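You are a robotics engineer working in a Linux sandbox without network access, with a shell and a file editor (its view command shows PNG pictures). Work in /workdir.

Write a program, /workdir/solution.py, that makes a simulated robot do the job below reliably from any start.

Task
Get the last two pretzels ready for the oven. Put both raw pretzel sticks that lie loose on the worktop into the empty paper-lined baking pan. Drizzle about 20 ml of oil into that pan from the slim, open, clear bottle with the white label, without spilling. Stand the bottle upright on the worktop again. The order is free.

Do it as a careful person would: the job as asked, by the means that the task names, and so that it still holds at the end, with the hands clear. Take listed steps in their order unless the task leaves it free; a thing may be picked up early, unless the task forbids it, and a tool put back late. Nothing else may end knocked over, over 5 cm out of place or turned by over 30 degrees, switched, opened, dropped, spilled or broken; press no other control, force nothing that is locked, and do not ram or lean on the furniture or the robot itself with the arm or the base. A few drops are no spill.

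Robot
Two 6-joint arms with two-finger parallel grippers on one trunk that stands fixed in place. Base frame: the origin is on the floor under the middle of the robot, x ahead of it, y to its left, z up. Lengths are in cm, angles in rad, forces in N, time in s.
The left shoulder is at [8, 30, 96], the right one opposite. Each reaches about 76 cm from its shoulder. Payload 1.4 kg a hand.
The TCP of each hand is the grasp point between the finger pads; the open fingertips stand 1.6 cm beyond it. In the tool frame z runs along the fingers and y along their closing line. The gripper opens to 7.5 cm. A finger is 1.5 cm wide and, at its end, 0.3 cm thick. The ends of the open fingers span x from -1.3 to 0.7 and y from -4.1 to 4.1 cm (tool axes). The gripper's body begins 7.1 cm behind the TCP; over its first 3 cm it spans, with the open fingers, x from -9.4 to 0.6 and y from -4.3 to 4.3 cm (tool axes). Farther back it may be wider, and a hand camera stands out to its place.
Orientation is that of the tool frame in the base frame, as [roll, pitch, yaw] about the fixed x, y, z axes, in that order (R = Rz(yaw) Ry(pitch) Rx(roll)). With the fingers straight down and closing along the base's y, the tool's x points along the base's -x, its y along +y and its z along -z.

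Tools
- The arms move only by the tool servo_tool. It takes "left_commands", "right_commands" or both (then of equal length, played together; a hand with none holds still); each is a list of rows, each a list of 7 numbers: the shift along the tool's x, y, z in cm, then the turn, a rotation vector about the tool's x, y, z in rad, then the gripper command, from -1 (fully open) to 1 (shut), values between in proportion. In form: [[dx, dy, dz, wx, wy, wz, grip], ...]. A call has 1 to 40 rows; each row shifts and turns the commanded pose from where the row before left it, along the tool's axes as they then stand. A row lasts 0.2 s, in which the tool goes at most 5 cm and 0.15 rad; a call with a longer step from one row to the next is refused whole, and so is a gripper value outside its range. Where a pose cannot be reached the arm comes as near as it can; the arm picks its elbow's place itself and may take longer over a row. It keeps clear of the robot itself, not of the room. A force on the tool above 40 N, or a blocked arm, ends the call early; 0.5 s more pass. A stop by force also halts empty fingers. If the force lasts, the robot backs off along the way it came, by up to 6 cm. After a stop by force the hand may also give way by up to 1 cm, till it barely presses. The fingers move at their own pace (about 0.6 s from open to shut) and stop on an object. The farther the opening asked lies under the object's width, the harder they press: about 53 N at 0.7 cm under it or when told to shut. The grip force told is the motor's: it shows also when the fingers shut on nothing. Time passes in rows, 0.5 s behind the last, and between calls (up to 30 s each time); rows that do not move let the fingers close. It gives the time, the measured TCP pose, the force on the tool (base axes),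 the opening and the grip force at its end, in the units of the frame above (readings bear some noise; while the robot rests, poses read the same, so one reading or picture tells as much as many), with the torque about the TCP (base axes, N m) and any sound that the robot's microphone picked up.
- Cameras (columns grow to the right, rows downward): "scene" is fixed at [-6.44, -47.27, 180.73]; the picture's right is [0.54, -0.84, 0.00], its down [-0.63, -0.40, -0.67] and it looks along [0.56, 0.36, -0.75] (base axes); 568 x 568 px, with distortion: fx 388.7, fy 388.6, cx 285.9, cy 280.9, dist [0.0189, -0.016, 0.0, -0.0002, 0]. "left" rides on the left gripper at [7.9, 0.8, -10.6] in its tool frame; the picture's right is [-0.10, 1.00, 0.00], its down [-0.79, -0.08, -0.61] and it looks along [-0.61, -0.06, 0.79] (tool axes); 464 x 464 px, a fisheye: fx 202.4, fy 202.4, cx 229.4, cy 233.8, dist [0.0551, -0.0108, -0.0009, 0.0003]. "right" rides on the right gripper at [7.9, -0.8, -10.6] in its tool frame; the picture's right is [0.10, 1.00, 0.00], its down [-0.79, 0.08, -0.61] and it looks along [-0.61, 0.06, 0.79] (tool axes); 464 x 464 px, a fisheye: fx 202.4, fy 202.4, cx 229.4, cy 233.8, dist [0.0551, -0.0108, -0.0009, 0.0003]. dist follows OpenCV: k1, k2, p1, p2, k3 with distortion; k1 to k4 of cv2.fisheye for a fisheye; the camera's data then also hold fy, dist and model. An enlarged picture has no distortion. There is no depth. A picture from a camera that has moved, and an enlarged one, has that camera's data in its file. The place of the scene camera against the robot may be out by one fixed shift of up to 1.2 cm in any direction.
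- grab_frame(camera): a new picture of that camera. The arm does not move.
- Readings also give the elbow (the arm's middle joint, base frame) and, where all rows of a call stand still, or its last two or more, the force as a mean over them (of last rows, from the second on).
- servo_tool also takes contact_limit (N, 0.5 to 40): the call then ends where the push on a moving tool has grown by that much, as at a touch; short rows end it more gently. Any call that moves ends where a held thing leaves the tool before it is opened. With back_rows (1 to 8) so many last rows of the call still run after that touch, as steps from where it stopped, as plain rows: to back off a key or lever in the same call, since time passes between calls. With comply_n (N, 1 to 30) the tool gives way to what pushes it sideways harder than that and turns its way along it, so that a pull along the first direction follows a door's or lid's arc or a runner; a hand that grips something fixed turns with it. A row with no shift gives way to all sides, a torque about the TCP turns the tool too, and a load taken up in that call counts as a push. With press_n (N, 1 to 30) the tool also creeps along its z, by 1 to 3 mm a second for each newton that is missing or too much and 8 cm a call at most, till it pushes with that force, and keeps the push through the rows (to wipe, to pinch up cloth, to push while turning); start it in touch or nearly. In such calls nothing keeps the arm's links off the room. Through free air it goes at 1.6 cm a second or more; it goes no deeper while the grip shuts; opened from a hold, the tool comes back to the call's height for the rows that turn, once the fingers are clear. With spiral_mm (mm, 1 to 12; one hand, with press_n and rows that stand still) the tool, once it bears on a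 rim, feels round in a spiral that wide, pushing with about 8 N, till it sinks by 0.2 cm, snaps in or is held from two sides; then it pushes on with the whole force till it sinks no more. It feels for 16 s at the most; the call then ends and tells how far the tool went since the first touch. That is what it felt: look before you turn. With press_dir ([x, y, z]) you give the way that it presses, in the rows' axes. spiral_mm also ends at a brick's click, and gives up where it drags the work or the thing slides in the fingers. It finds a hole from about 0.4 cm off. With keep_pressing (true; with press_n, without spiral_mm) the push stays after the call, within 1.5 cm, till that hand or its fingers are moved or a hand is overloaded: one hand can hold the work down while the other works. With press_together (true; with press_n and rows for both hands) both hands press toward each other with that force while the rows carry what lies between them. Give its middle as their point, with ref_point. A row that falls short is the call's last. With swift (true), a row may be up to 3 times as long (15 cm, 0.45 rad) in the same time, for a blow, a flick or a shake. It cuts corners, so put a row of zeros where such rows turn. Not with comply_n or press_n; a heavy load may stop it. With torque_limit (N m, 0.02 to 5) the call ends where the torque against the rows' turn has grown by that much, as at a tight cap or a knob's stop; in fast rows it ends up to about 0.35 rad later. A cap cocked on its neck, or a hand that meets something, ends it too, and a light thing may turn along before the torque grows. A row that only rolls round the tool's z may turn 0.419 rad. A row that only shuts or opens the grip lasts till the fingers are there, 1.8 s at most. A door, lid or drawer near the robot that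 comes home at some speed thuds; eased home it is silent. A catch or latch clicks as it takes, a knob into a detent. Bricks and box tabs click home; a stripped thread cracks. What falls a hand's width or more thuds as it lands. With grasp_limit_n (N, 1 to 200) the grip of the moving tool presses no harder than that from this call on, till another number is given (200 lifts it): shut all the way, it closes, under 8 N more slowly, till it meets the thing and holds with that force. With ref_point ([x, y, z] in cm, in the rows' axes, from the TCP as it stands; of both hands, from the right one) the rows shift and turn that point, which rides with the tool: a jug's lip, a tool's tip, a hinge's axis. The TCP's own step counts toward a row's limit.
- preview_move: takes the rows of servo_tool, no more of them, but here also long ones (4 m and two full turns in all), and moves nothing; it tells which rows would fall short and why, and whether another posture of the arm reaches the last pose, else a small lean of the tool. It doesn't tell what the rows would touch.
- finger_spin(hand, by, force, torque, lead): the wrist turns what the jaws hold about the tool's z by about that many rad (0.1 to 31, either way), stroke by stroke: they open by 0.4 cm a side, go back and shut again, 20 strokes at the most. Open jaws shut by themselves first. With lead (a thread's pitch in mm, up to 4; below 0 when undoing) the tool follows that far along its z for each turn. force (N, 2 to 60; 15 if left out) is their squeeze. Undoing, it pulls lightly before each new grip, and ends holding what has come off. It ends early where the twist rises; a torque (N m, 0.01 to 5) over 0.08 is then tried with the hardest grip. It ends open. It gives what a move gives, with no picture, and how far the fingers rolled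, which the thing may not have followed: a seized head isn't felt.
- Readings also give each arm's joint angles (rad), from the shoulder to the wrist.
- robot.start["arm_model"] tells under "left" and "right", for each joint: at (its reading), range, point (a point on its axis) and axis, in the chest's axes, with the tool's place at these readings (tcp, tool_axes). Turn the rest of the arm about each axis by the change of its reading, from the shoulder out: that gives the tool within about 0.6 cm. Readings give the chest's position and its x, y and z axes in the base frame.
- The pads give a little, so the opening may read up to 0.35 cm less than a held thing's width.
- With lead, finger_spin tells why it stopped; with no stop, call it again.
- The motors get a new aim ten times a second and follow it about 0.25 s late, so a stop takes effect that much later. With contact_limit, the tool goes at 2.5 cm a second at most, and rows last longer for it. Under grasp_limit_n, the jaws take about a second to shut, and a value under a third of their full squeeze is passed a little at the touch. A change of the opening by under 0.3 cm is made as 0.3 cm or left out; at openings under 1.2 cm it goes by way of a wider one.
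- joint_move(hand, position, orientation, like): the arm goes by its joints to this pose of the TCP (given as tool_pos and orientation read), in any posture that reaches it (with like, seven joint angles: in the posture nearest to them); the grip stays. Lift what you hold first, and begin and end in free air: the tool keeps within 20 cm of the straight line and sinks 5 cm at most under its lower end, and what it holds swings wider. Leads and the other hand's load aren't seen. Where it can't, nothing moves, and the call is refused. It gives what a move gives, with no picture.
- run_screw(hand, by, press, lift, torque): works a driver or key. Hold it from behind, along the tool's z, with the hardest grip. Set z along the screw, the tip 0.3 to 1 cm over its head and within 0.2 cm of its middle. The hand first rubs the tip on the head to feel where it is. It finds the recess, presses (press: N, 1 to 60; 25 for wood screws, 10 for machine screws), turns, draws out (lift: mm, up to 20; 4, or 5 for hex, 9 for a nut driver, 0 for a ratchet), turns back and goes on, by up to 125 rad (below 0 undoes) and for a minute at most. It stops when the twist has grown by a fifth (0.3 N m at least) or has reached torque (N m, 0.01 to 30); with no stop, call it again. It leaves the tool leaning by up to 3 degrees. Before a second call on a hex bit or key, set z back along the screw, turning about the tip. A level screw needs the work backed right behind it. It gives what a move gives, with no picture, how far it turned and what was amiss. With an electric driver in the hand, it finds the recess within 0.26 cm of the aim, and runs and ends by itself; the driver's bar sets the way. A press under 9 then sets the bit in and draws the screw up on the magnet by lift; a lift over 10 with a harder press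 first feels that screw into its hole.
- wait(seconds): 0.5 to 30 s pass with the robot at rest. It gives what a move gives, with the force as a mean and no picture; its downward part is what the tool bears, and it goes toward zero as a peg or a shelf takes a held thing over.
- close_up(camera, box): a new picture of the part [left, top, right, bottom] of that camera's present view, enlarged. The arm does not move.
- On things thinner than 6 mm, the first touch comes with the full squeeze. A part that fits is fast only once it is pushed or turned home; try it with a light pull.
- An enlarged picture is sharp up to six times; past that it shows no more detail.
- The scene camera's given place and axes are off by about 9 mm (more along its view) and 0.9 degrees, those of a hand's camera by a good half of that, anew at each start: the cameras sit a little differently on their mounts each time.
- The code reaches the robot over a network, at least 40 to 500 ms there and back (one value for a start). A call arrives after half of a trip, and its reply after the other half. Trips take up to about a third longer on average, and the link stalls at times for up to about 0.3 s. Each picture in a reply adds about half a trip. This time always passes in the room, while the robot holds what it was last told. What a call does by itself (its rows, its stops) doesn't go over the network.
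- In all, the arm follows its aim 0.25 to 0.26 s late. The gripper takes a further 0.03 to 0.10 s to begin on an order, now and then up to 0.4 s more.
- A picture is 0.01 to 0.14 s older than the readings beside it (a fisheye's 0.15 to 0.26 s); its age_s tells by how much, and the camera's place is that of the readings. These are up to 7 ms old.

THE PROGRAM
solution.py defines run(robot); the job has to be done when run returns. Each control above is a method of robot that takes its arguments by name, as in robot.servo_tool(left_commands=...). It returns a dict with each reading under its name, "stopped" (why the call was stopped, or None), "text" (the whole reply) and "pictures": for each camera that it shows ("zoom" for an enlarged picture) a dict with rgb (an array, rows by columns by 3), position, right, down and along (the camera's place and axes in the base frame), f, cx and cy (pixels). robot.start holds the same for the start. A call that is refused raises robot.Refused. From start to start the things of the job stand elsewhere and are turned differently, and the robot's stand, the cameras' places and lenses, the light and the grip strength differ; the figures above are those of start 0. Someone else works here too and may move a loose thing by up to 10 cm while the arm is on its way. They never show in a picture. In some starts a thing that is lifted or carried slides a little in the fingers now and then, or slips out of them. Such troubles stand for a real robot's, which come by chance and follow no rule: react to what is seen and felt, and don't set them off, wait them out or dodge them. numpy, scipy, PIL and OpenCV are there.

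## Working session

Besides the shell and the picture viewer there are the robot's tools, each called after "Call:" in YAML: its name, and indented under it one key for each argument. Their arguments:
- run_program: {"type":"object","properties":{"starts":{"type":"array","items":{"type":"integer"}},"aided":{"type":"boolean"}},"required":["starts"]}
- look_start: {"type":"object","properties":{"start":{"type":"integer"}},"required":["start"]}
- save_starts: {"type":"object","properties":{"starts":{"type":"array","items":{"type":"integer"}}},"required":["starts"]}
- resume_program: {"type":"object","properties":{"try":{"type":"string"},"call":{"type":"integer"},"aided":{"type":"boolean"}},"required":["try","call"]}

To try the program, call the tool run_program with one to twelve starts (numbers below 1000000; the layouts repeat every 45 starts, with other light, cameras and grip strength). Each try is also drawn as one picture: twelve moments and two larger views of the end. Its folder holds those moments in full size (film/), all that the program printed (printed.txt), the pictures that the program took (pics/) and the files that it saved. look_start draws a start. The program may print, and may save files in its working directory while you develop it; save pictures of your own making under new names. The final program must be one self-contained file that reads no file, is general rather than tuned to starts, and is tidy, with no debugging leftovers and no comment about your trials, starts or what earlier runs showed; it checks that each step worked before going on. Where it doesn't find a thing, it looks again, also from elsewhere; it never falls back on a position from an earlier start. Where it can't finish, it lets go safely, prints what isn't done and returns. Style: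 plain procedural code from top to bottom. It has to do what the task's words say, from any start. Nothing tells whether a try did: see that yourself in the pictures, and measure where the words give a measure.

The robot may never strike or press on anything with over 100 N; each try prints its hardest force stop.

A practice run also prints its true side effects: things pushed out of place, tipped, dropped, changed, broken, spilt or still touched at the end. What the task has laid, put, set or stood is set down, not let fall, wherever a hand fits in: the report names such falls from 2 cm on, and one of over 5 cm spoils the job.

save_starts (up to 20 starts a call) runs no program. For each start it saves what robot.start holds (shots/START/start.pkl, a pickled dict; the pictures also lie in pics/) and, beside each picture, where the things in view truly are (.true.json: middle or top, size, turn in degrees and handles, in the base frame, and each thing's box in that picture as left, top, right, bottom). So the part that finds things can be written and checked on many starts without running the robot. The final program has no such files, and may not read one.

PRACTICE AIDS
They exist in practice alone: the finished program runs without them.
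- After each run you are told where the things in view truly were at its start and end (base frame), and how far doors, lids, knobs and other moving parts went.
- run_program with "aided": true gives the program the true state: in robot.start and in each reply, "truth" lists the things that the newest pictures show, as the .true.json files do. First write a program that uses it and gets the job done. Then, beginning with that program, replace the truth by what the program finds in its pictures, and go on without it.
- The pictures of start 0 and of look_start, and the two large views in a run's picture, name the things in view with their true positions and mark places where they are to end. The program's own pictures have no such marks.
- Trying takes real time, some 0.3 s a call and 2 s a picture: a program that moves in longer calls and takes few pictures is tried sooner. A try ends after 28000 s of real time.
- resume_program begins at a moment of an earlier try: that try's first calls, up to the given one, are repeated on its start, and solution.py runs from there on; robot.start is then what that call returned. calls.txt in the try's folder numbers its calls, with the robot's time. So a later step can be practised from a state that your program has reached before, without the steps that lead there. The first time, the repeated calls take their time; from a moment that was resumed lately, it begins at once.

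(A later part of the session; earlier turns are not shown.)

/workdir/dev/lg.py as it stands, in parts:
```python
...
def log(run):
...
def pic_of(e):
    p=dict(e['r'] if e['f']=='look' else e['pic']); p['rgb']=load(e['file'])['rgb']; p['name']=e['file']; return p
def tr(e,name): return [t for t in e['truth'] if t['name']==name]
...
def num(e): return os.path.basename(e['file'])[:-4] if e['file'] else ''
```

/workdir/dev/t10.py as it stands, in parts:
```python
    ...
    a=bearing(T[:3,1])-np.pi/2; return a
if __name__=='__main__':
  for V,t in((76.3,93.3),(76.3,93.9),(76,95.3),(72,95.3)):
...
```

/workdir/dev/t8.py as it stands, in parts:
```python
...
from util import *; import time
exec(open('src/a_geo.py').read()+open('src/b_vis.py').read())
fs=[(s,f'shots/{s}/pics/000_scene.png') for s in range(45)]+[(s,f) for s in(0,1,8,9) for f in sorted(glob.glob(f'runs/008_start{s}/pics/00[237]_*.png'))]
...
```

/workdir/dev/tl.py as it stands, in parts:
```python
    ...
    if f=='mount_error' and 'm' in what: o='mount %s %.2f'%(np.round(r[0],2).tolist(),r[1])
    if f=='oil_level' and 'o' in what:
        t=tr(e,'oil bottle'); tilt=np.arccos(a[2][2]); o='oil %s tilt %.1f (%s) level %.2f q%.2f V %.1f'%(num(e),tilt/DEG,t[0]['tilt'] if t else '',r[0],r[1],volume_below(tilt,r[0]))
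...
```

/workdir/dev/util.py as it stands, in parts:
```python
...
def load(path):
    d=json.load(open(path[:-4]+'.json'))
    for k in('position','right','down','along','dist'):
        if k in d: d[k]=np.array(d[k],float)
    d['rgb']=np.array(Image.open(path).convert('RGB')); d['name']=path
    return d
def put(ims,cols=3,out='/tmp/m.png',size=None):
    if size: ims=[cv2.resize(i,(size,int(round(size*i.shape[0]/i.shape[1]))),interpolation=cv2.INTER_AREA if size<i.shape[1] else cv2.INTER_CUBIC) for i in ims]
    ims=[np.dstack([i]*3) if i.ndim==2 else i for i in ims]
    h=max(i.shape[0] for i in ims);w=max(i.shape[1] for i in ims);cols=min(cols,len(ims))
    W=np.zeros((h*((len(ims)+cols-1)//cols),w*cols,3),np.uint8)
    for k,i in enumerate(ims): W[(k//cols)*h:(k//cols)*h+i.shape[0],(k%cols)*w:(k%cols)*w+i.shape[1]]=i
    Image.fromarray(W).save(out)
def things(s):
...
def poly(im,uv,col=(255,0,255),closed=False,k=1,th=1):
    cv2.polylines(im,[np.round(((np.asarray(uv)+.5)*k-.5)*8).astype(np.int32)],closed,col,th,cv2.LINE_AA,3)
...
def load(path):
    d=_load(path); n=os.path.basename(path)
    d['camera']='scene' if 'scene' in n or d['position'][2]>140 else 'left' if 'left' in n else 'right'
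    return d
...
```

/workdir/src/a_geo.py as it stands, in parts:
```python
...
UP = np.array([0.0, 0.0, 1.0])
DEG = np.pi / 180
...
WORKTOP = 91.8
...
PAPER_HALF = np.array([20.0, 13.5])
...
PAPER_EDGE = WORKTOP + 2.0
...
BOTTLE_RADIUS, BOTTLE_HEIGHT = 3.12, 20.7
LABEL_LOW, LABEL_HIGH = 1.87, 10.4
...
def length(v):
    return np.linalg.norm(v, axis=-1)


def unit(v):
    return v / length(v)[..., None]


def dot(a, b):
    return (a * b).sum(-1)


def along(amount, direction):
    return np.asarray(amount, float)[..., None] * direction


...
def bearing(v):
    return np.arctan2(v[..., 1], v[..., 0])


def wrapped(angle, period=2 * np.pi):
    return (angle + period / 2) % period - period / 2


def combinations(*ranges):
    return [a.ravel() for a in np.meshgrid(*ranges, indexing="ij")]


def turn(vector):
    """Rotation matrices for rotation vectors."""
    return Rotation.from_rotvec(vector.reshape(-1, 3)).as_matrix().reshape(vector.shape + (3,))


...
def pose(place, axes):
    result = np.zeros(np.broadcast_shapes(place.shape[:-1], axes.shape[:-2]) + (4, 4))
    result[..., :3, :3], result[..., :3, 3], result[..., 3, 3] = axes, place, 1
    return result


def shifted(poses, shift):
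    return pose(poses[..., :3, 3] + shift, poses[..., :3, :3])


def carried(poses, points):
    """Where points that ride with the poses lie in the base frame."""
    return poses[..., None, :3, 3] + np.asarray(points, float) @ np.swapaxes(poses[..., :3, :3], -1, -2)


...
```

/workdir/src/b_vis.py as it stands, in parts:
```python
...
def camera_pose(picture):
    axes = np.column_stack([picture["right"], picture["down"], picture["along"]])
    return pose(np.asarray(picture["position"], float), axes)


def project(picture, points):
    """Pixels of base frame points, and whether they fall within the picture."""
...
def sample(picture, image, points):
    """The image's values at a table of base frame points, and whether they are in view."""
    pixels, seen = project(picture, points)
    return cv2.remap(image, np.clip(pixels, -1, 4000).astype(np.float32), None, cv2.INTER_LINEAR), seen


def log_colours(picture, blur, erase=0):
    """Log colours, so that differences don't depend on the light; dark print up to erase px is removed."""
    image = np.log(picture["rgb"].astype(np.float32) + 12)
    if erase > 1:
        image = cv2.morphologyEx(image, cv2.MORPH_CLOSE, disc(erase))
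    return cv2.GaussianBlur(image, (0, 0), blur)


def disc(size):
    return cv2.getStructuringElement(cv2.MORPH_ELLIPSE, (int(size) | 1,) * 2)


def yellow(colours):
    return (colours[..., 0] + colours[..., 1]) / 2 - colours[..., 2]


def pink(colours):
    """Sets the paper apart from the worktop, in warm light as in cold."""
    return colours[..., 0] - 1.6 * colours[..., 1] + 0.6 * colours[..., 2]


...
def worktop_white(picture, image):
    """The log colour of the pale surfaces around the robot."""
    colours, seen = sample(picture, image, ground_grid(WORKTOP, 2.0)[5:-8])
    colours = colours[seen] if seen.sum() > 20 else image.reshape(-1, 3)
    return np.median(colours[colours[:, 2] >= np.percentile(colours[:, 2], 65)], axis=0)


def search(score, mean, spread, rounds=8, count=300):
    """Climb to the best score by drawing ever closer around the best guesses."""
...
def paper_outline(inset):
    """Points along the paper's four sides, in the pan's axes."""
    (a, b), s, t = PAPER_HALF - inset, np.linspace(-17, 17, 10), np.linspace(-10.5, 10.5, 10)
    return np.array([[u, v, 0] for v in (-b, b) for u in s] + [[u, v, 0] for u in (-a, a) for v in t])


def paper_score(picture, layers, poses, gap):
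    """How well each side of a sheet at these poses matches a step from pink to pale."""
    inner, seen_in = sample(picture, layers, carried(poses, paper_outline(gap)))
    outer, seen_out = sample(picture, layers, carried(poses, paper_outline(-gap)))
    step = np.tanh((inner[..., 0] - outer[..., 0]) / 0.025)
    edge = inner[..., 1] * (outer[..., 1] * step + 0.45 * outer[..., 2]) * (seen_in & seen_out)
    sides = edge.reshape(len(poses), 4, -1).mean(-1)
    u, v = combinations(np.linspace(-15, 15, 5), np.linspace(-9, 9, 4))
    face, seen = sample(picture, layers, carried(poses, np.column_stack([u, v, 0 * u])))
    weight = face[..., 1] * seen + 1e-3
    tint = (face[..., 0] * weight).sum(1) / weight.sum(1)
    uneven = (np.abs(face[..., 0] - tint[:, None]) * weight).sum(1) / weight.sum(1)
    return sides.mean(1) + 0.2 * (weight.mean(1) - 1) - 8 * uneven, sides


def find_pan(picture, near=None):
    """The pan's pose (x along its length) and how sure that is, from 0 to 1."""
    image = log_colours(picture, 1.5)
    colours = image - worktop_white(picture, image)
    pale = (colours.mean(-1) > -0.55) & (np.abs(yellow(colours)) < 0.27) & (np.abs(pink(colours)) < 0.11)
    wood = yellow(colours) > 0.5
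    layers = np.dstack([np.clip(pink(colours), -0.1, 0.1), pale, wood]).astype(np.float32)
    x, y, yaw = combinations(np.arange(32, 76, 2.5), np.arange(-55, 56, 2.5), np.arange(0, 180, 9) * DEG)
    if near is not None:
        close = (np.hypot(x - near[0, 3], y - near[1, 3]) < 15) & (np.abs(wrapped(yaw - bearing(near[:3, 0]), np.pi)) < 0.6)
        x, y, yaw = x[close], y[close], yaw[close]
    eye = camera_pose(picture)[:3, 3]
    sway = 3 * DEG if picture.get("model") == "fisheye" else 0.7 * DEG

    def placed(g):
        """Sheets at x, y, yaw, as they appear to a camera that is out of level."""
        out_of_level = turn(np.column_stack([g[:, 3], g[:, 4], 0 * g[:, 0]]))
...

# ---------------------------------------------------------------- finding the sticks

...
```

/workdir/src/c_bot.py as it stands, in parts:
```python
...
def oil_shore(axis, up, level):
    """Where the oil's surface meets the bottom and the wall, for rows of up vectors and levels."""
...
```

```bash
cd /workdir && for r in 0 5 9; do echo == $r; python3 dev/tl.py 010_start$r o | grep -v 'STOP\|NOTE\|None' | cut -c1-130 ; done
```

```text
== 0
178 336.5 tilt 68.0 -> 67.0 True
180 338.2 oil 213_zoom tilt 67.1 (68) level 0.97 q0.86 V 80.8
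182 340.7 oil 215_zoom tilt 67.1 (68) level 0.97 q0.86 V 80.9
183 342.8 tilt 74.0 -> 73.9 True
185 344.4 oil 218_zoom tilt 73.8 (74) level 0.46 q0.81 V 82.9
187 346.8 oil 220_zoom tilt 73.8 (74) level 0.46 q0.81 V 83.2
188 348.6 tilt 80.0 -> 79.7 True
190 350.2 oil 223_zoom tilt 79.7 (80) level -0.11 q0.78 V 84.8
192 352.7 oil 225_zoom tilt 79.7 (80) level -0.11 q0.78 V 84.8
193 355.1 tilt 67.1 -> 68.7 True
195 356.7 oil 229_zoom tilt 68.6 (69) level 0.87 q0.80 V 81.5
197 359.4 oil 231_zoom tilt 68.6 (69) level 0.87 q0.81 V 81.5
198 362.5 tilt 90.3 -> 88.9 True
199 366.1 tilt 97.3 -> 97.5 True
200 368.2 tilt 67.1 -> 68.4 True
202 369.8 oil 236_zoom tilt 68.5 (69) level 0.27 q0.78 V 52.9
204 372.4 oil 238_zoom tilt 68.4 (69) level 0.27 q0.78 V 52.9
205 377.3 tilt 0.0 -> 0.0 True
== 5
228 421.1 tilt 68.0 -> 67.0 True
230 422.8 oil 263_zoom tilt 67.1 (67) level 0.97 q0.89 V 80.5
232 425.2 oil 265_zoom tilt 67.1 (67) level 0.97 q0.89 V 80.5
233 427.3 tilt 74.0 -> 74.0 True
235 429.0 oil 269_zoom tilt 73.9 (74) level 0.44 q0.84 V 81.9
237 431.6 oil 271_zoom tilt 73.9 (74) level 0.43 q0.83 V 81.8
238 433.5 tilt 80.0 -> 79.5 True
240 435.1 oil 274_zoom tilt 79.6 (80) level -0.11 q0.81 V 84.0
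242 437.7 oil 276_zoom tilt 79.6 (80) level -0.11 q0.81 V 84.1
243 440.2 tilt 67.1 -> 69.0 True
245 441.9 oil 279_zoom tilt 69.0 (69) level 0.82 q0.88 V 80.4
247 444.4 oil 281_zoom tilt 68.9 (69) level 0.82 q0.88 V 80.3
248 447.9 tilt 90.3 -> 88.8 True
249 451.5 tilt 97.3 -> 97.1 True
250 453.6 tilt 67.1 -> 68.3 True
252 455.3 oil 287_zoom tilt 68.3 (69) level 0.36 q0.86 V 56.2
254 458.1 oil 289_zoom tilt 68.3 (69) level 0.36 q0.87 V 56.2
255 463.2 tilt 0.0 -> 1.2 True
== 9
119 202.7 tilt 68.0 -> 67.0 True
121 204.3 oil 146_zoom tilt 67.1 (67) level 0.65 q0.84 V 65.1
123 206.7 oil 148_zoom tilt 67.1 (67) level 0.65 q0.83 V 65.3
124 208.5 tilt 74.0 -> 74.0 True
126 210.1 oil 152_zoom tilt 73.9 (74) level 0.70 q0.92 V 98.5
128 212.3 oil 154_zoom tilt 73.9 (74) level 0.70 q0.92 V 98.6
129 214.1 tilt 80.0 -> 79.9 True
131 215.9 oil 157_zoom tilt 79.9 (80) level -0.28 q0.66 V 74.9
133 218.9 oil 159_zoom tilt 79.9 (80) level -0.26 q0.66 V 76.2
134 221.5 tilt 67.1 -> 68.4 True
136 223.1 oil 163_zoom tilt 68.4 (69) level 0.75 q0.85 V 74.4
138 225.9 oil 165_zoom tilt 68.3 (69) level 0.75 q0.85 V 74.3
139 229.8 tilt 93.4 -> 91.9 True
140 234.0 tilt 100.4 -> 100.7 True
141 236.2 tilt 67.1 -> 68.2 True
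143 237.9 oil 171_zoom tilt 68.2 (69) level -0.32 q0.94 V 30.9
145 240.2 oil 173_zoom tilt 68.2 (69) level -0.32 q0.94 V 30.8
146 244.8 tilt 0.0 -> 0.8 True
```

```bash
cd /workdir && cat > dev/g1.py <<'EOF'
from lg import *
def draw(p,foot,axis,level,k=1):
    im=p['rgb'].copy()
    a=np.linspace(0,2*np.pi,60); x=unit(np.cross(axis,[1.,0,.1])); y=np.cross(axis,x)
    for h,r in((0,BOTTLE_RADIUS),(LABEL_LOW,BOTTLE_RADIUS)):
        for u in project(p,foot+h*axis+r*(along(np.cos(a),x)+along(np.sin(a),y)))[0]: cv2.circle(im,tuple(np.round(u).astype(int)),1,(0,200,255),-1)
    if level is not None:
        s,w=oil_shore(axis,UP[None],np.array([level]))
        for u in project(p,foot+s[0][w[0]])[0]: cv2.circle(im,tuple(np.round(u).astype(int)),1,(255,0,0),-1)
    return im
if __name__=='__main__':
  ims=[]
  for spec in sys.argv[1:]:
    run,ns=spec.split(':'); ns=ns.split(',')
    for e in log(run):
        if e['f']=='oil_level' and num(e)[:3] in ns:
            p=pic_of(e); im=draw(p,e['a'][1],e['a'][2],e['r'][0]); cv2.putText(im,run[-3:]+num(e),(5,20),0,.6,(255,0,255),2); ims.append(im)
            C=camera_pose(p); print(run,num(e),np.round((e['a'][1]-C[:3,3])@C[:3,:3],2).tolist(),np.round(e['a'][2]@C[:3,:3],3).tolist(),im.shape,p['f'])
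  put(ims,3)
EOF
python3 dev/g1.py 010_start0:213,223,236 010_start9:146,152,157,163,171 010_start5:263
```

```text
010_start0 213_zoom [1.04, -8.25, 11.42] [-0.085, 0.951, 0.297] (464, 464, 3) 482.3
010_start0 223_zoom [1.04, -8.25, 11.42] [-0.085, 0.951, 0.297] (464, 464, 3) 482.3
010_start0 236_zoom [1.04, -8.25, 11.42] [-0.085, 0.951, 0.297] (464, 464, 3) 482.3
010_start9 146_zoom [0.94, -7.92, 11.2] [-0.097, 0.946, 0.309] (464, 464, 3) 480.5
010_start9 152_zoom [0.94, -7.92, 11.2] [-0.097, 0.946, 0.309] (464, 464, 3) 480.5
010_start9 157_zoom [0.93, -7.92, 11.2] [-0.097, 0.946, 0.309] (464, 464, 3) 480.5
010_start9 163_zoom [0.94, -7.92, 11.2] [-0.097, 0.946, 0.309] (464, 464, 3) 480.5
010_start9 171_zoom [0.93, -7.92, 11.2] [-0.097, 0.946, 0.309] (464, 464, 3) 480.5
010_start5 263_zoom [1.49, -8.27, 11.53] [-0.091, 0.948, 0.306] (464, 464, 3) 487.9
```

View /tmp/m.png

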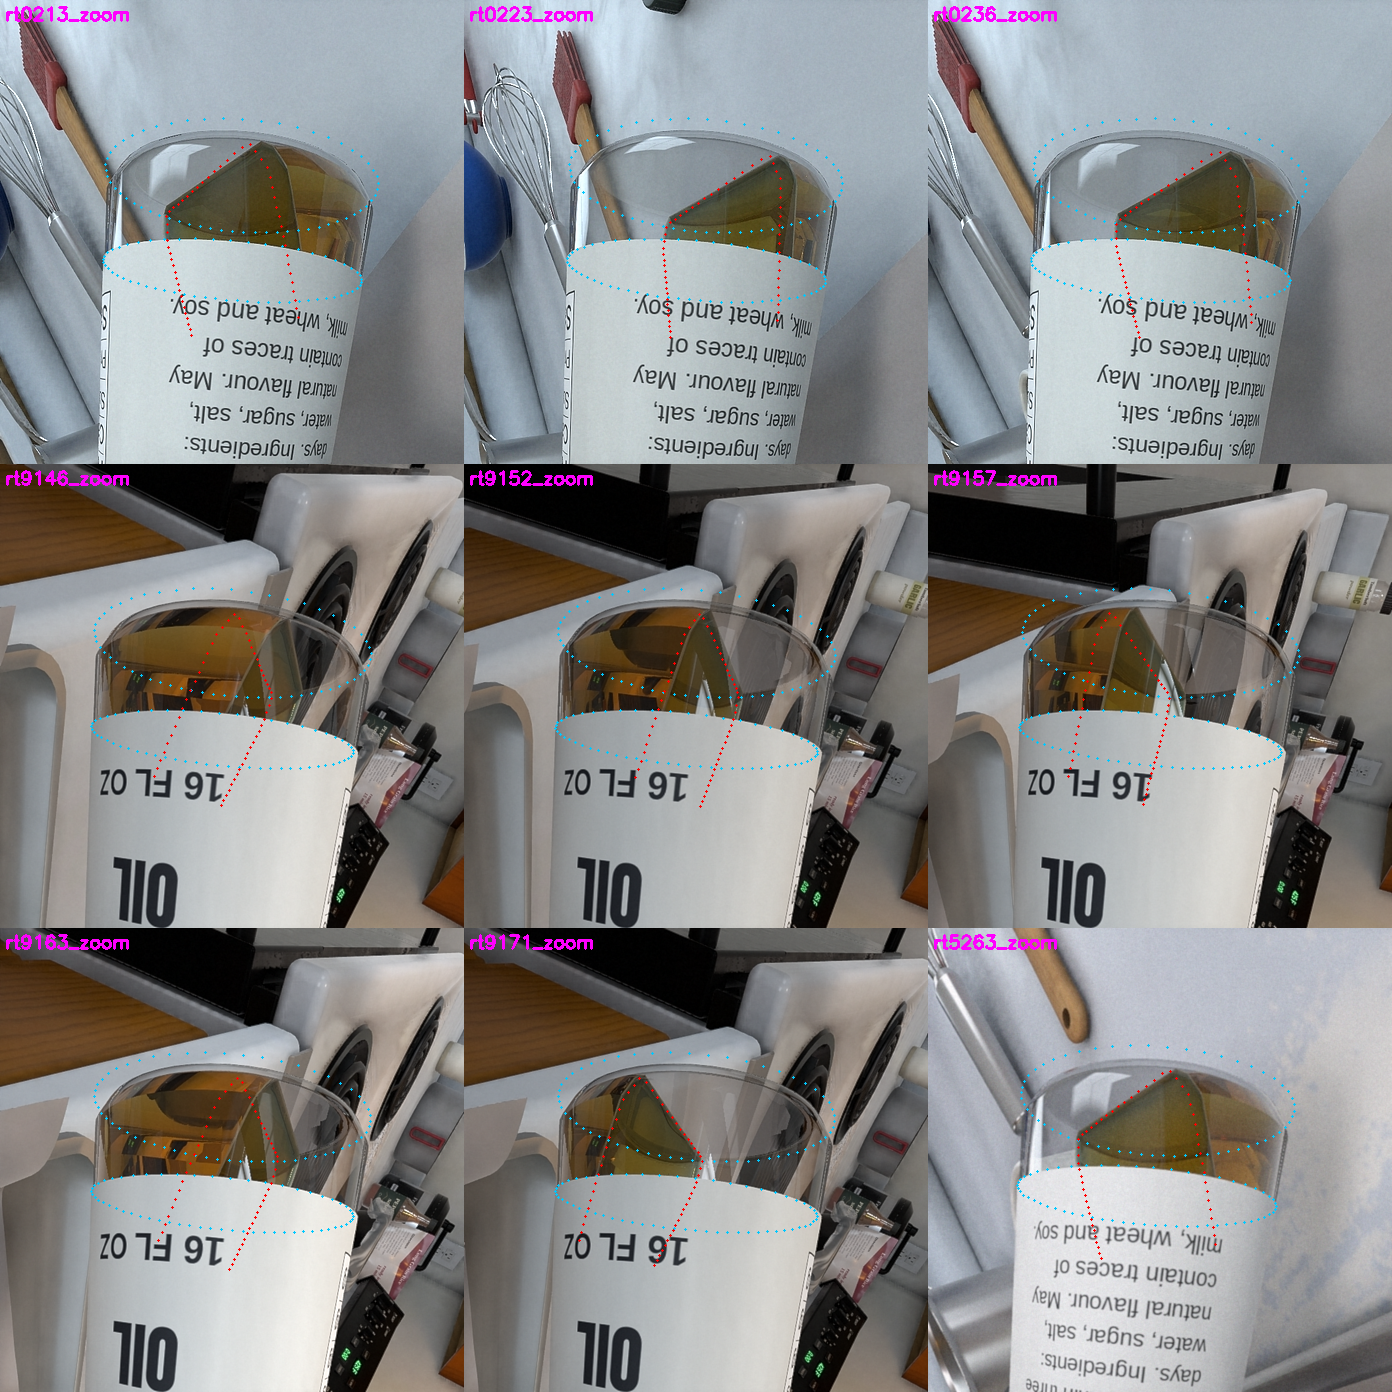

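```bash
cd /workdir && cat > dev/g2.py <<'EOF'
from lg import *
for run in sys.argv[1:]:
    L=log(run); last=None; rows={}; print('==',run)
    for e in L:
        if e['f']=='look':
            b=tr(e,'baking pan')
            if b:
                c=np.array(b[0]['centre'][:2])
                if last is not None and length(c-last)>.6: print('  pan moved',last,c,'by call',e['n'],e['t'],e['by'][-2:])
                last=c
        if e['f']=='find_pan':
            t=tr(e,'parchment sheet'); b=tr(e,'baking pan'); r=e['r']
            if t and b:
                k=e['by'][-1][:5]+' '+e['pic']['camera']
                rows.setdefault(k,[]).append('%s:%.0f,%.0f/%.0f q%.2f'%(num(e)[:3],*(r[0][:2,3]-t[0]['centre'][:2]),wrapped(bearing(r[0][:3,0])-(b[0]['yaw']+90)*DEG,np.pi)/DEG,r[1]))
    for k,v in rows.items(): print(' ',k,' | '.join(v[:6]))
cpu={}
for e in L: cpu.setdefault(e['f'],[]).append(e['cpu'])
print({k:(len(v),round(np.mean(v),2)) for k,v in cpu.items()})
EOF
python3 dev/g2.py 010_start{0,1,3,5,9,19}
```

```text
== 010_start0
  surve right 004:1,-1/-1 q0.85 | 027:2,-3/0 q0.67 | 053:3,1/-1 q0.53 | 097:1,-3/1 q0.83 | 121:2,-2/1 q0.81 | 147:3,-3/2 q0.66
  surve left 005:3,1/-1 q0.76 | 028:5,-5/2 q0.63 | 054:3,1/-2 q0.71 | 098:13,-3/5 q0.19 | 122:3,1/-1 q0.73 | 148:6,-10/4 q0.55
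  surve scene 006:-1,-1/-0 q0.58 | 029:-1,-1/-0 q0.63 | 055:-1,-1/0 q0.76 | 100:-0,-1/3 q0.67 | 123:-1,-1/1 q0.59 | 149:-1,-1/1 q0.64
== 010_start1
  pan moved [46.6 -2.9] [45.5 -8.3] by call 150 289.3 ['move_stick', 'lay_stick']
  surve right 004:0,0/1 q0.48 | 030:19,-38/73 q0.00 | 060:4,2/7 q0.18 | 084:1,-1/0 q0.52 | 108:3,-46/-3 q0.00 | 135:-5,-1/-2 q0.52
  surve left 005:5,-3/-2 q0.43 | 031:6,-4/-1 q0.40 | 061:14,-14/-80 q0.48 | 085:19,-4/-5 q0.58 | 109:12,-12/-72 q0.47 | 136:17,-3/-4 q0.24
  surve scene 006:-0,-3/0 q0.32 | 032:-0,-3/0 q0.42 | 062:3,-2/1 q0.34 | 086:-1,-3/2 q0.46 | 110:0,-2/-1 q0.48 | 137:-0,-3/1 q0.33
  check left 053:14,-7/-3 q0.37
  check right 202:3,3/-10 q0.00
== 010_start3
  surve right 004:-0,-1/-3 q0.75 | 036:2,2/-10 q0.48 | 060:2,0/-6 q0.49 | 104:-8,51/84 q0.30 | 108:-8,50/85 q0.27 | 112:-4,11/-81 q0.32
  surve left 005:-1,-3/0 q0.67 | 037:-6,5/-2 q0.29 | 061:-5,-2/-1 q0.34 | 105:6,78/88 q0.00 | 109:3,-0/-45 q0.00 | 113:8,-8/4 q0.00
  surve scene 006:-4,0/1 q0.36 | 038:-2,1/-6 q0.30 | 062:6,7/81 q0.32 | 106:1,8/-10 q0.21 | 110:11,75/-83 q0.19 | 114:-8,41/-1 q0.19
  check right 029:14,-2/2 q0.35 | 085:13,16/35 q0.12
== 010_start5
  surve right 004:1,-1/1 q0.75 | 130:-1,-1/-0 q0.72 | 153:-0,-1/1 q0.66
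  surve left 005:-1,-3/2 q0.73 | 131:-14,65/-89 q0.32 | 154:-1,-3/4 q0.63
  surve scene 006:2,-2/-2 q0.47 | 132:-0,-2/2 q0.56 | 155:-0,-2/-0 q0.46
  check right 099:15,-8/12 q0.35
== 010_start9
  surve right 004:2,2/1 q0.72 | 033:3,3/3 q0.76 | 118:3,3/3 q0.65
  surve left 005:1,0/0 q0.57 | 034:3,3/3 q0.70 | 119:5,3/82 q0.32
  surve scene 006:1,3/1 q0.58 | 035:1,4/2 q0.46 | 120:0,4/1 q0.44
  check left 025:2,1/0 q0.28 | 075:4,2/4 q0.34
== 010_start19
  pan moved [58.8 29.7] [56.2 31.2] by call 85 136.2 ['use_bottle', 'stand_bottle']
  check left 027:3,1/2 q0.30 | 057:-0,1/6 q0.31
  surve right 035:-2,-13/-87 q0.42
  surve left 036:1,1/9 q0.49
  surve scene 037:2,6/2 q0.72
{'start': (1, np.float64(0.0)), 'order': (87, np.float64(0.01)), 'look': (39, np.float64(0.02)), 'mount_error': (2, np.float64(0.08)), 'find_pan': (14, np.float64(0.66)), 'find_sticks': (19, np.float64(0.05)), 'fit_bottle': (37, np.float64(0.45)), 'find_bottle': (9, np.float64(1.42)), 'sight_bottle': (9, np.float64(1.85)), 'survey': (4, np.float64(5.03)), 'plan_sticks': (2, np.float64(2.63)), 'plan_transfer': (3, np.float64(0.09)), 'line_up': (2, np.float64(0.36)), 'pick_stick': (2, np.float64(0.04)), 'holds_stick': (4, np.float64(0.01)), 'lay_stick': (2, np.float64(0.25)), 'move_stick': (2, np.float64(3.33)), 'plan_side_grasp': (1, np.float64(0.59)), 'track_bottle': (2, np.float64(0.63)), 'take_bottle': (1, np.float64(6.94)), 'stand_bottle': (1, np.float64(1.81))}
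```

```bash
cd /workdir && cat > dev/g3.py <<'EOF'
from lg import *
def rect(P,z=2.0,half=PAPER_HALF):
    s=np.linspace(-1,1,15); q=np.array([[u,-1] for u in s]+[[1,u] for u in s]+[[-u,1] for u in s]+[[-1,-u] for u in s])*half
    return carried(P,np.c_[q,np.full(len(q),z)])
def true_pan(e):
    t=tr(e,'parchment sheet'); b=tr(e,'baking pan')
    return pose(np.array([*t[0]['centre'][:2],WORKTOP]),turn(UP*(b[0]['yaw']+90)*DEG)) if t and b else None
if __name__=='__main__':
  ims=[]
  for spec in sys.argv[1:]:
    run,ns=spec.split(':'); ns=ns.split(',')
    for e in log(run):
        if e['f']=='find_pan' and num(e)[:3] in ns:
            p=pic_of(e); im=p['rgb'].copy(); poly(im,project(p,rect(e['r'][0]))[0],(255,0,0))
            if true_pan(e) is not None: poly(im,project(p,rect(true_pan(e)))[0],(0,255,0))
            cv2.putText(im,run[-2:]+' '+num(e),(5,20),0,.6,(255,0,255),2); ims.append(im[:330] if p['camera']!='scene' else cv2.resize(im,(464,464))[100:430])
  put(ims,3)
EOF
python3 dev/g3.py 010_start1:004,005,085,061,053,030 010_start0:098,148 010_start5:131,099 010_start19:035,036 010_start9:119,025 010_start3:029
```

```text
(no output)
```

View /tmp/m.png

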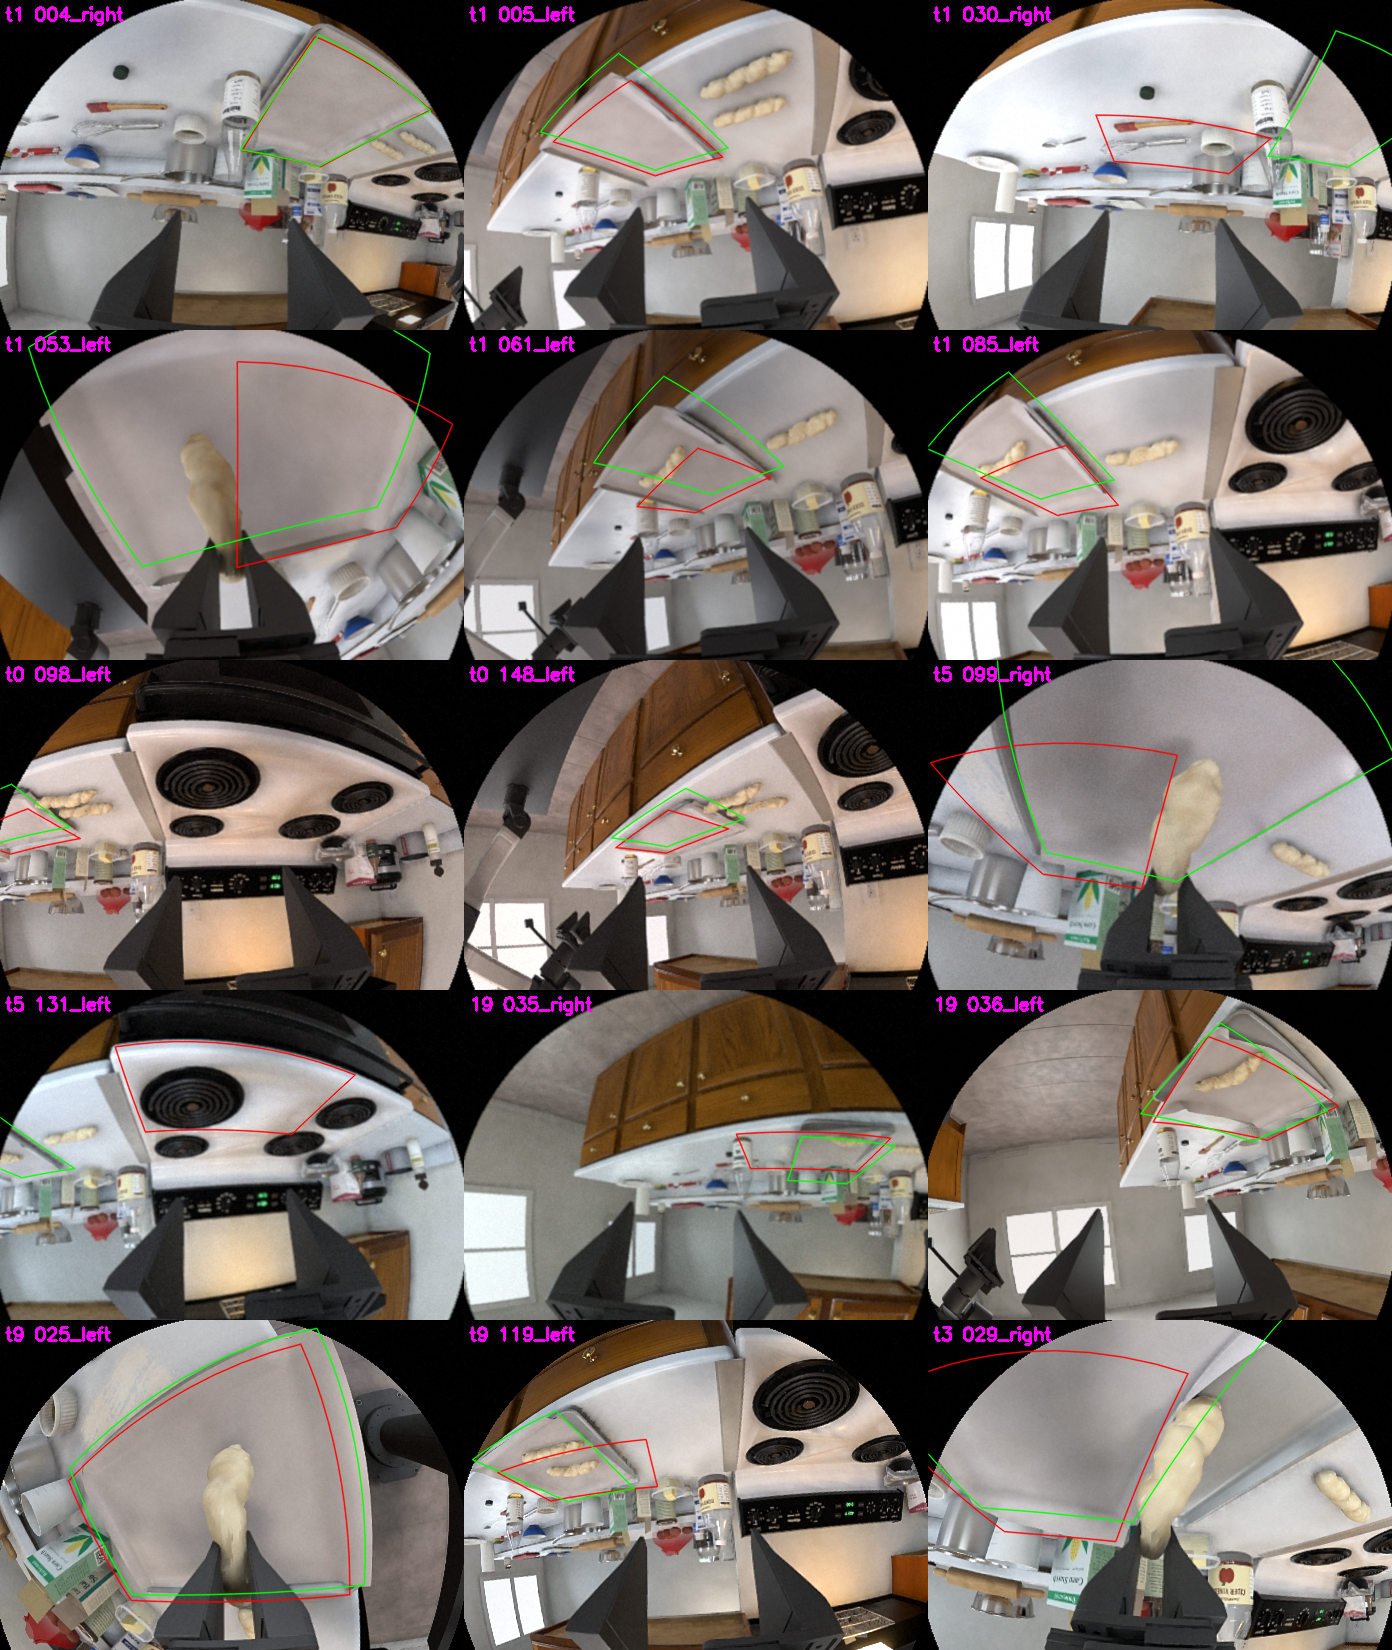

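```bash
cd /workdir && python3 - <<'EOF'
s=open('src/b_vis.py').read()
old=s[s.index("    pale = (colours.mean(-1) > -0.55)"):s.index("    wood = yellow(colours) > 0.5")]
new='''    pale = (colours.mean(-1) > -0.55) & (np.abs(yellow(colours)) < 0.27) & (np.abs(pink(colours)) < 0.11)
    tint = np.where(colours.mean(-1) > -0.8, np.maximum(yellow(colours), -0.03), 2).astype(np.float32)
    dough = (cv2.morphologyEx(tint, cv2.MORPH_TOPHAT, np.ones((81, 81))) > 0.11) & (tint < 0.6)
    pale &= cv2.dilate(dough.astype(np.uint8), disc(5)) == 0
'''
s=s.replace(old,new)
open('src/b_vis.py','w').write(s)
EOF
cat > dev/g4.py <<'EOF'
from g3 import *
from multiprocessing import Pool
items=[]
for run in sys.argv[1:]:
    for e in log(run):
        if e['f']=='look' and 'zoom' not in e['file'] and e['by'][-1] in('survey','lay_stick'):
            P=true_pan(e); b=tr(e,'baking pan')
            if P is not None and length(P[:2,3]-b[0]['centre'][:2])<2.6: items.append((run,e['by'][-1][:3]+' '+e['r']['camera'],dict(r=e['r'],f='look',file=e['file']),P))
def one(it):
    run,k,e,P=it; p=pic_of(e); near=shifted(P,np.array([4.,-3,0])) if k[0]=='l' else None
    pan,q=find_pan(p,near); seen=project(p,rect(P))[1].mean()
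    return run,k,num(e),pan[:2,3]-P[:2,3],wrapped(bearing(pan[:3,0])-bearing(P[:3,0]),np.pi)/DEG,q,seen
with Pool(2) as pool: R=pool.map(one,items)
for k in sorted({r[1] for r in R}):
    rs=[r for r in R if r[1]==k]; good=[r for r in rs if length(r[3])<5 and abs(r[4])<10]
    print(k,len(rs),'good',len(good),'err %.1f'%np.mean([length(r[3]) for r in good]),'q',np.round(np.percentile([r[5] for r in good],[0,20,50,100]),2).tolist())
    print('   ',' | '.join('%s %s %.0f,%.0f/%.0f q%.2f s%.1f'%(r[0][9:],r[2][:3],*r[3],r[4],r[5],r[6]) for r in rs if not(length(r[3])<5 and abs(r[4])<10) and r[5]>0.1))
EOF
time python3 dev/g4.py 010_start{0,1,3,5,9,19}
```

```text
lay left 11 good 3 err 2.7 q [0.34, 0.34, 0.34, 0.37]
    0 183 -0,-7/3 q0.54 s0.6 | 1 027 8,-3/-4 q0.41 s0.8 | 1 053 12,-6/-4 q0.24 s0.6 | 1 058 3,-6/3 q0.26 s0.6 | 1 082 4,-4/3 q0.35 s0.7 | 1 178 3,-4/1 q0.28 s0.8 | 9 025 6,0/2 q0.43 s0.9 | 19 027 5,1/0 q0.27 s0.8
lay right 9 good 7 err 3.5 q [0.0, 0.03, 0.2, 0.36]
    5 099 7,-1/-4 q0.29 s0.6 | 5 103 7,-0/-2 q0.35 s0.6
sur left 26 good 6 err 2.9 q [0.47, 0.57, 0.58, 0.71]
    0 005 4,-5/2 q0.62 s1.0 | 0 028 5,-6/1 q0.61 s1.0 | 0 098 -6,69/1 q0.16 s0.3 | 0 148 6,-11/4 q0.52 s1.0 | 0 187 5,-8/1 q0.54 s1.0 | 1 005 11,-3/-3 q0.37 s1.0 | 1 031 24,-15/-81 q0.39 s1.0 | 1 061 29,-15/-86 q0.42 s1.0 | 1 085 10,-3/-3 q0.41 s0.7 | 1 109 20,-15/-79 q0.40 s1.0 | 1 136 17,-3/-5 q0.20 s0.4 | 1 157 30,-15/90 q0.45 s1.0 | 1 181 27,-17/-84 q0.42 s1.0 | 1 209 26,-16/-88 q0.32 s1.0 | 1 213 17,-4/-6 q0.41 s0.6 | 1 284 25,-17/-82 q0.33 s1.0 | 5 131 -13,65/89 q0.29 s0.5 | 19 036 4,3/5 q0.41 s1.0
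sur right 26 good 21 err 2.4 q [0.17, 0.48, 0.57, 0.75]
    1 030 5,7/-82 q0.15 s0.5 | 1 180 5,3/6 q0.24 s0.5 | 19 035 -2,-13/-87 q0.33 s1.0
sur scene 26 good 26 err 2.1 q [0.3, 0.36, 0.49, 0.71]
    
real	0m36.886s
user	0m51.770s
sys	0m16.121s
```

```bash
cd /workdir && cat > dev/g5.py <<'EOF'
from g3 import *
ims=[]
for spec in sys.argv[1:]:
    run,ns=spec.split(':'); ns=ns.split(',')
    for e in log(run):
        if e['f']=='look' and num(e)[:3] in ns:
            p=pic_of(e); P=true_pan(e); pan,q=find_pan(p,None if e['by'][-1]=='survey' else P)
            image = log_colours(p, 1.5); colours = image - worktop_white(p, image)
            pale = (colours.mean(-1) > -0.55) & (np.abs(yellow(colours)) < 0.27) & (np.abs(pink(colours)) < 0.11)
            g=np.clip(128+pink(colours)*1500,0,255).astype(np.uint8); v=np.dstack([g]*3); v[~pale]=(0,0,90); v[yellow(colours)>.5]=(110,70,0)
            poly(v,project(p,rect(pan))[0],(255,0,0))
            c=np.clip(128+(colours-colours.mean(-1,keepdims=True))*700+colours.mean(-1,keepdims=True)*150,0,255).astype(np.uint8)
            ims+=[c[:290],v[:290]]
put(ims,4)
EOF
python3 dev/g5.py 010_start1:005,061,053,027 010_start0:005,028 010_start9:025,005 010_start5:099 010_start19:036
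```

```text
(no output)
```

View /tmp/m.png

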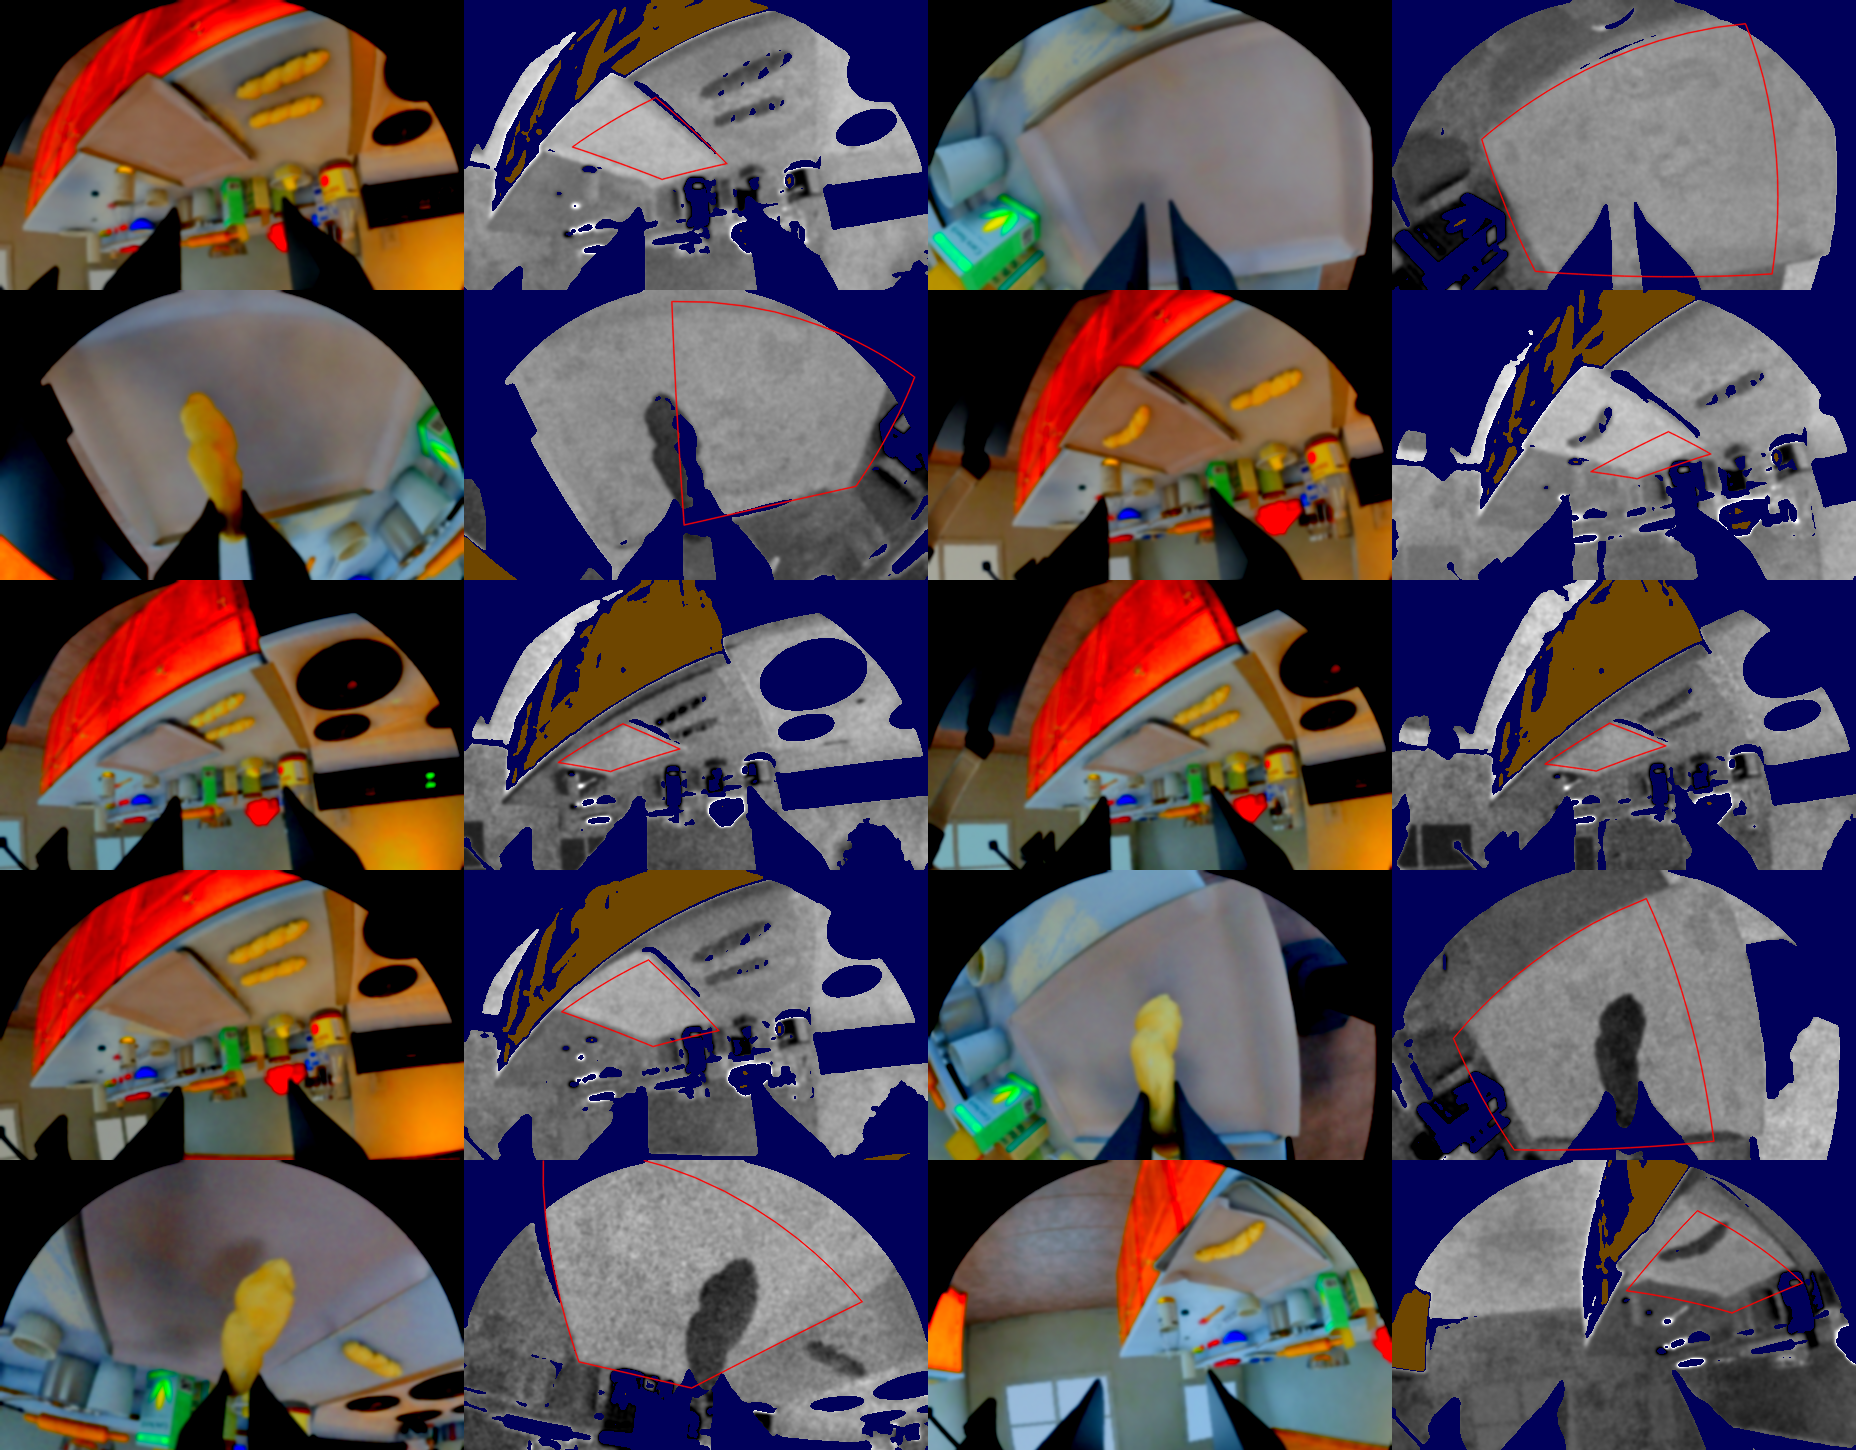

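```bash
cd /workdir && python3 - <<'EOF'
s=open('src/b_vis.py').read()
old=s[s.index("def paper_score("):s.index("# ---------------------------------------------------------------- finding the sticks")]
new='''def paper_layers(picture):
    """How pink each pixel is, whether it is pale, and whether it may show paper or worktop at all."""
    image = log_colours(picture, 1.5)
    colours = image - worktop_white(picture, image)
    lit = colours.mean(-1) > -0.6
    tint = np.where(lit, np.maximum(yellow(colours), -0.03), 2).astype(np.float32)
    dough = (cv2.morphologyEx(tint, cv2.MORPH_TOPHAT, np.ones((81, 81))) > 0.11) & (tint < 0.45)
    free = cv2.dilate(dough.astype(np.uint8), disc(5)) == 0
    pale = lit & free & (np.abs(yellow(colours)) < 0.27) & (np.abs(pink(colours)) < 0.11)
    return np.dstack([np.clip(pink(colours), -0.1, 0.1), pale, free]).astype(np.float32)


def paper_score(picture, layers, poses, gap):
    """How well sheets at these poses match an evenly pink patch: in all, and side by side."""
    u, v = combinations(np.linspace(-15, 15, 5), np.linspace(-9, 9, 4))
    face, seen = sample(picture, layers, carried(poses, np.column_stack([u, v, 0 * u])))
    weight = face[..., 1] * seen + 1e-3
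    tint = np.average(face[..., 0], 1, weight)[:, None]
    uneven = np.average(np.abs(face[..., 0] - tint), 1, weight)
    foreign = ((face[..., 2] - face[..., 1]) * seen).mean(1)
    (inner, seen_in), (outer, seen_out) = (sample(picture, layers, carried(poses, paper_outline(g))) for g in (gap, -gap))
    paper_in, paper_out = (s[..., 1] * (1 + np.tanh((s[..., 0] - tint + 0.016) / 0.012)) / 2 for s in (inner, outer))
    border = paper_in * (outer[..., 1] - paper_out + 0.4 * (outer[..., 2] - outer[..., 1])) * seen_in * seen_out
    wrong = (inner[..., 2] - paper_in) * seen_in + paper_out * seen_out
    sides = (border - WR * wrong).reshape(len(poses), 4, -1).mean(-1)
    return sides.mean(1) - 0.4 * foreign - 8 * uneven, sides


WR = 0.4


def find_pan(picture, near=None):
    """The pan's pose (x along its length) and how sure that is, from 0 to 1."""
    layers = paper_layers(picture)
    x, y, yaw = combinations(np.arange(32, 76, 2.5), np.arange(-55, 56, 2.5), np.arange(0, 180, 9) * DEG)
    if near is not None:
        close = (np.hypot(x - near[0, 3], y - near[1, 3]) < 15) & (np.abs(wrapped(yaw - bearing(near[:3, 0]), np.pi)) < 0.6)
        x, y, yaw = x[close], y[close], yaw[close]
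    eye = camera_pose(picture)[:3, 3]
    sway = 3 * DEG if picture.get("model") == "fisheye" else 0.7 * DEG

    def placed(g):
        """Sheets at x, y, yaw, as they appear to a camera that is out of level."""
        out_of_level = turn(np.column_stack([g[:, 3], g[:, 4], 0 * g[:, 0]]))
        middle = np.column_stack([g[:, 0], g[:, 1], np.full(len(g), PAPER_EDGE)]) - eye
        return pose(eye + (out_of_level @ middle[..., None])[..., 0], out_of_level @ turn(along(g[:, 2], UP)))

    def score(g, gap):
        return paper_score(picture, layers, placed(g), gap)[0] - 0.01 * dot(g[:, 3:], g[:, 3:]) / sway ** 2

    guesses = np.column_stack([x, y, yaw, 0 * x, 0 * x])
    scores, fits_found = score(guesses, 3.0), []
    for _ in range(3):
        guess = guesses[scores.argmax()]
        scores[(length(guesses[:, :2] - guess[:2]) < 12) & (np.abs(wrapped(yaw - guess[2], np.pi)) < 0.6)] = -9
        fits_found.append(search(lambda g: score(g, 2.2), guess, [4, 4, 0.1, sway, sway], 7, 200))
    guess, _ = max(fits_found, key=lambda fit: fit[1])
    guess, _ = search(lambda g: score(g, 1.2), guess, [1.5, 1.5, 0.03, sway / 2, sway / 2], 6, 200)
    sure, sides = paper_score(picture, layers, placed(guess[None]), 1.8)
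    pinned = min(sides[0, :2].max(), sides[0, 2:].max()) > 0.25
    return pose(np.array([guess[0], guess[1], WORKTOP]), turn(guess[2] * UP)), max(float(sure[0]), 0) * pinned


'''
s=s.replace(old,new)
open('src/b_vis.py','w').write(s)
s=open('dev/g4.py').read()
s=s.replace("for run in sys.argv[1:]:\n","""for run in sys.argv[1:]:
    if run=='shots':
        for n in range(45):
            T=things(n); f=f'/workdir/shots/{n}/pics/000_scene.png'
            items.append(('shots____%d'%n,'start scene',dict(r=load(f),f='look',file=f),pose(np.array([*T['parchment sheet']['centre'][:2],WORKTOP]),turn(UP*(T['baking pan']['yaw']+90)*DEG))))
        continue
""")
open('dev/g4.py','w').write(s)
EOF
export OMP_NUM_THREADS=1; time python3 dev/g4.py 010_start{0,1,3,5,9,19} shots
```

```text
Traceback (most recent call last):
  File "/workdir/dev/g4.py", line 8, in <module>
    items.append(('shots____%d'%n,'start scene',dict(r=load(f),f='look',file=f),pose(np.array([*T['parchment sheet']['centre'][:2],WORKTOP]),turn(UP*(T['baking pan']['yaw']+90)*DEG))))
                                                                                                ~^^^^^^^^^^^^^^^^^^^
KeyError: 'parchment sheet'

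real	0m2.832s
user	0m2.072s
sys	0m0.275s
```

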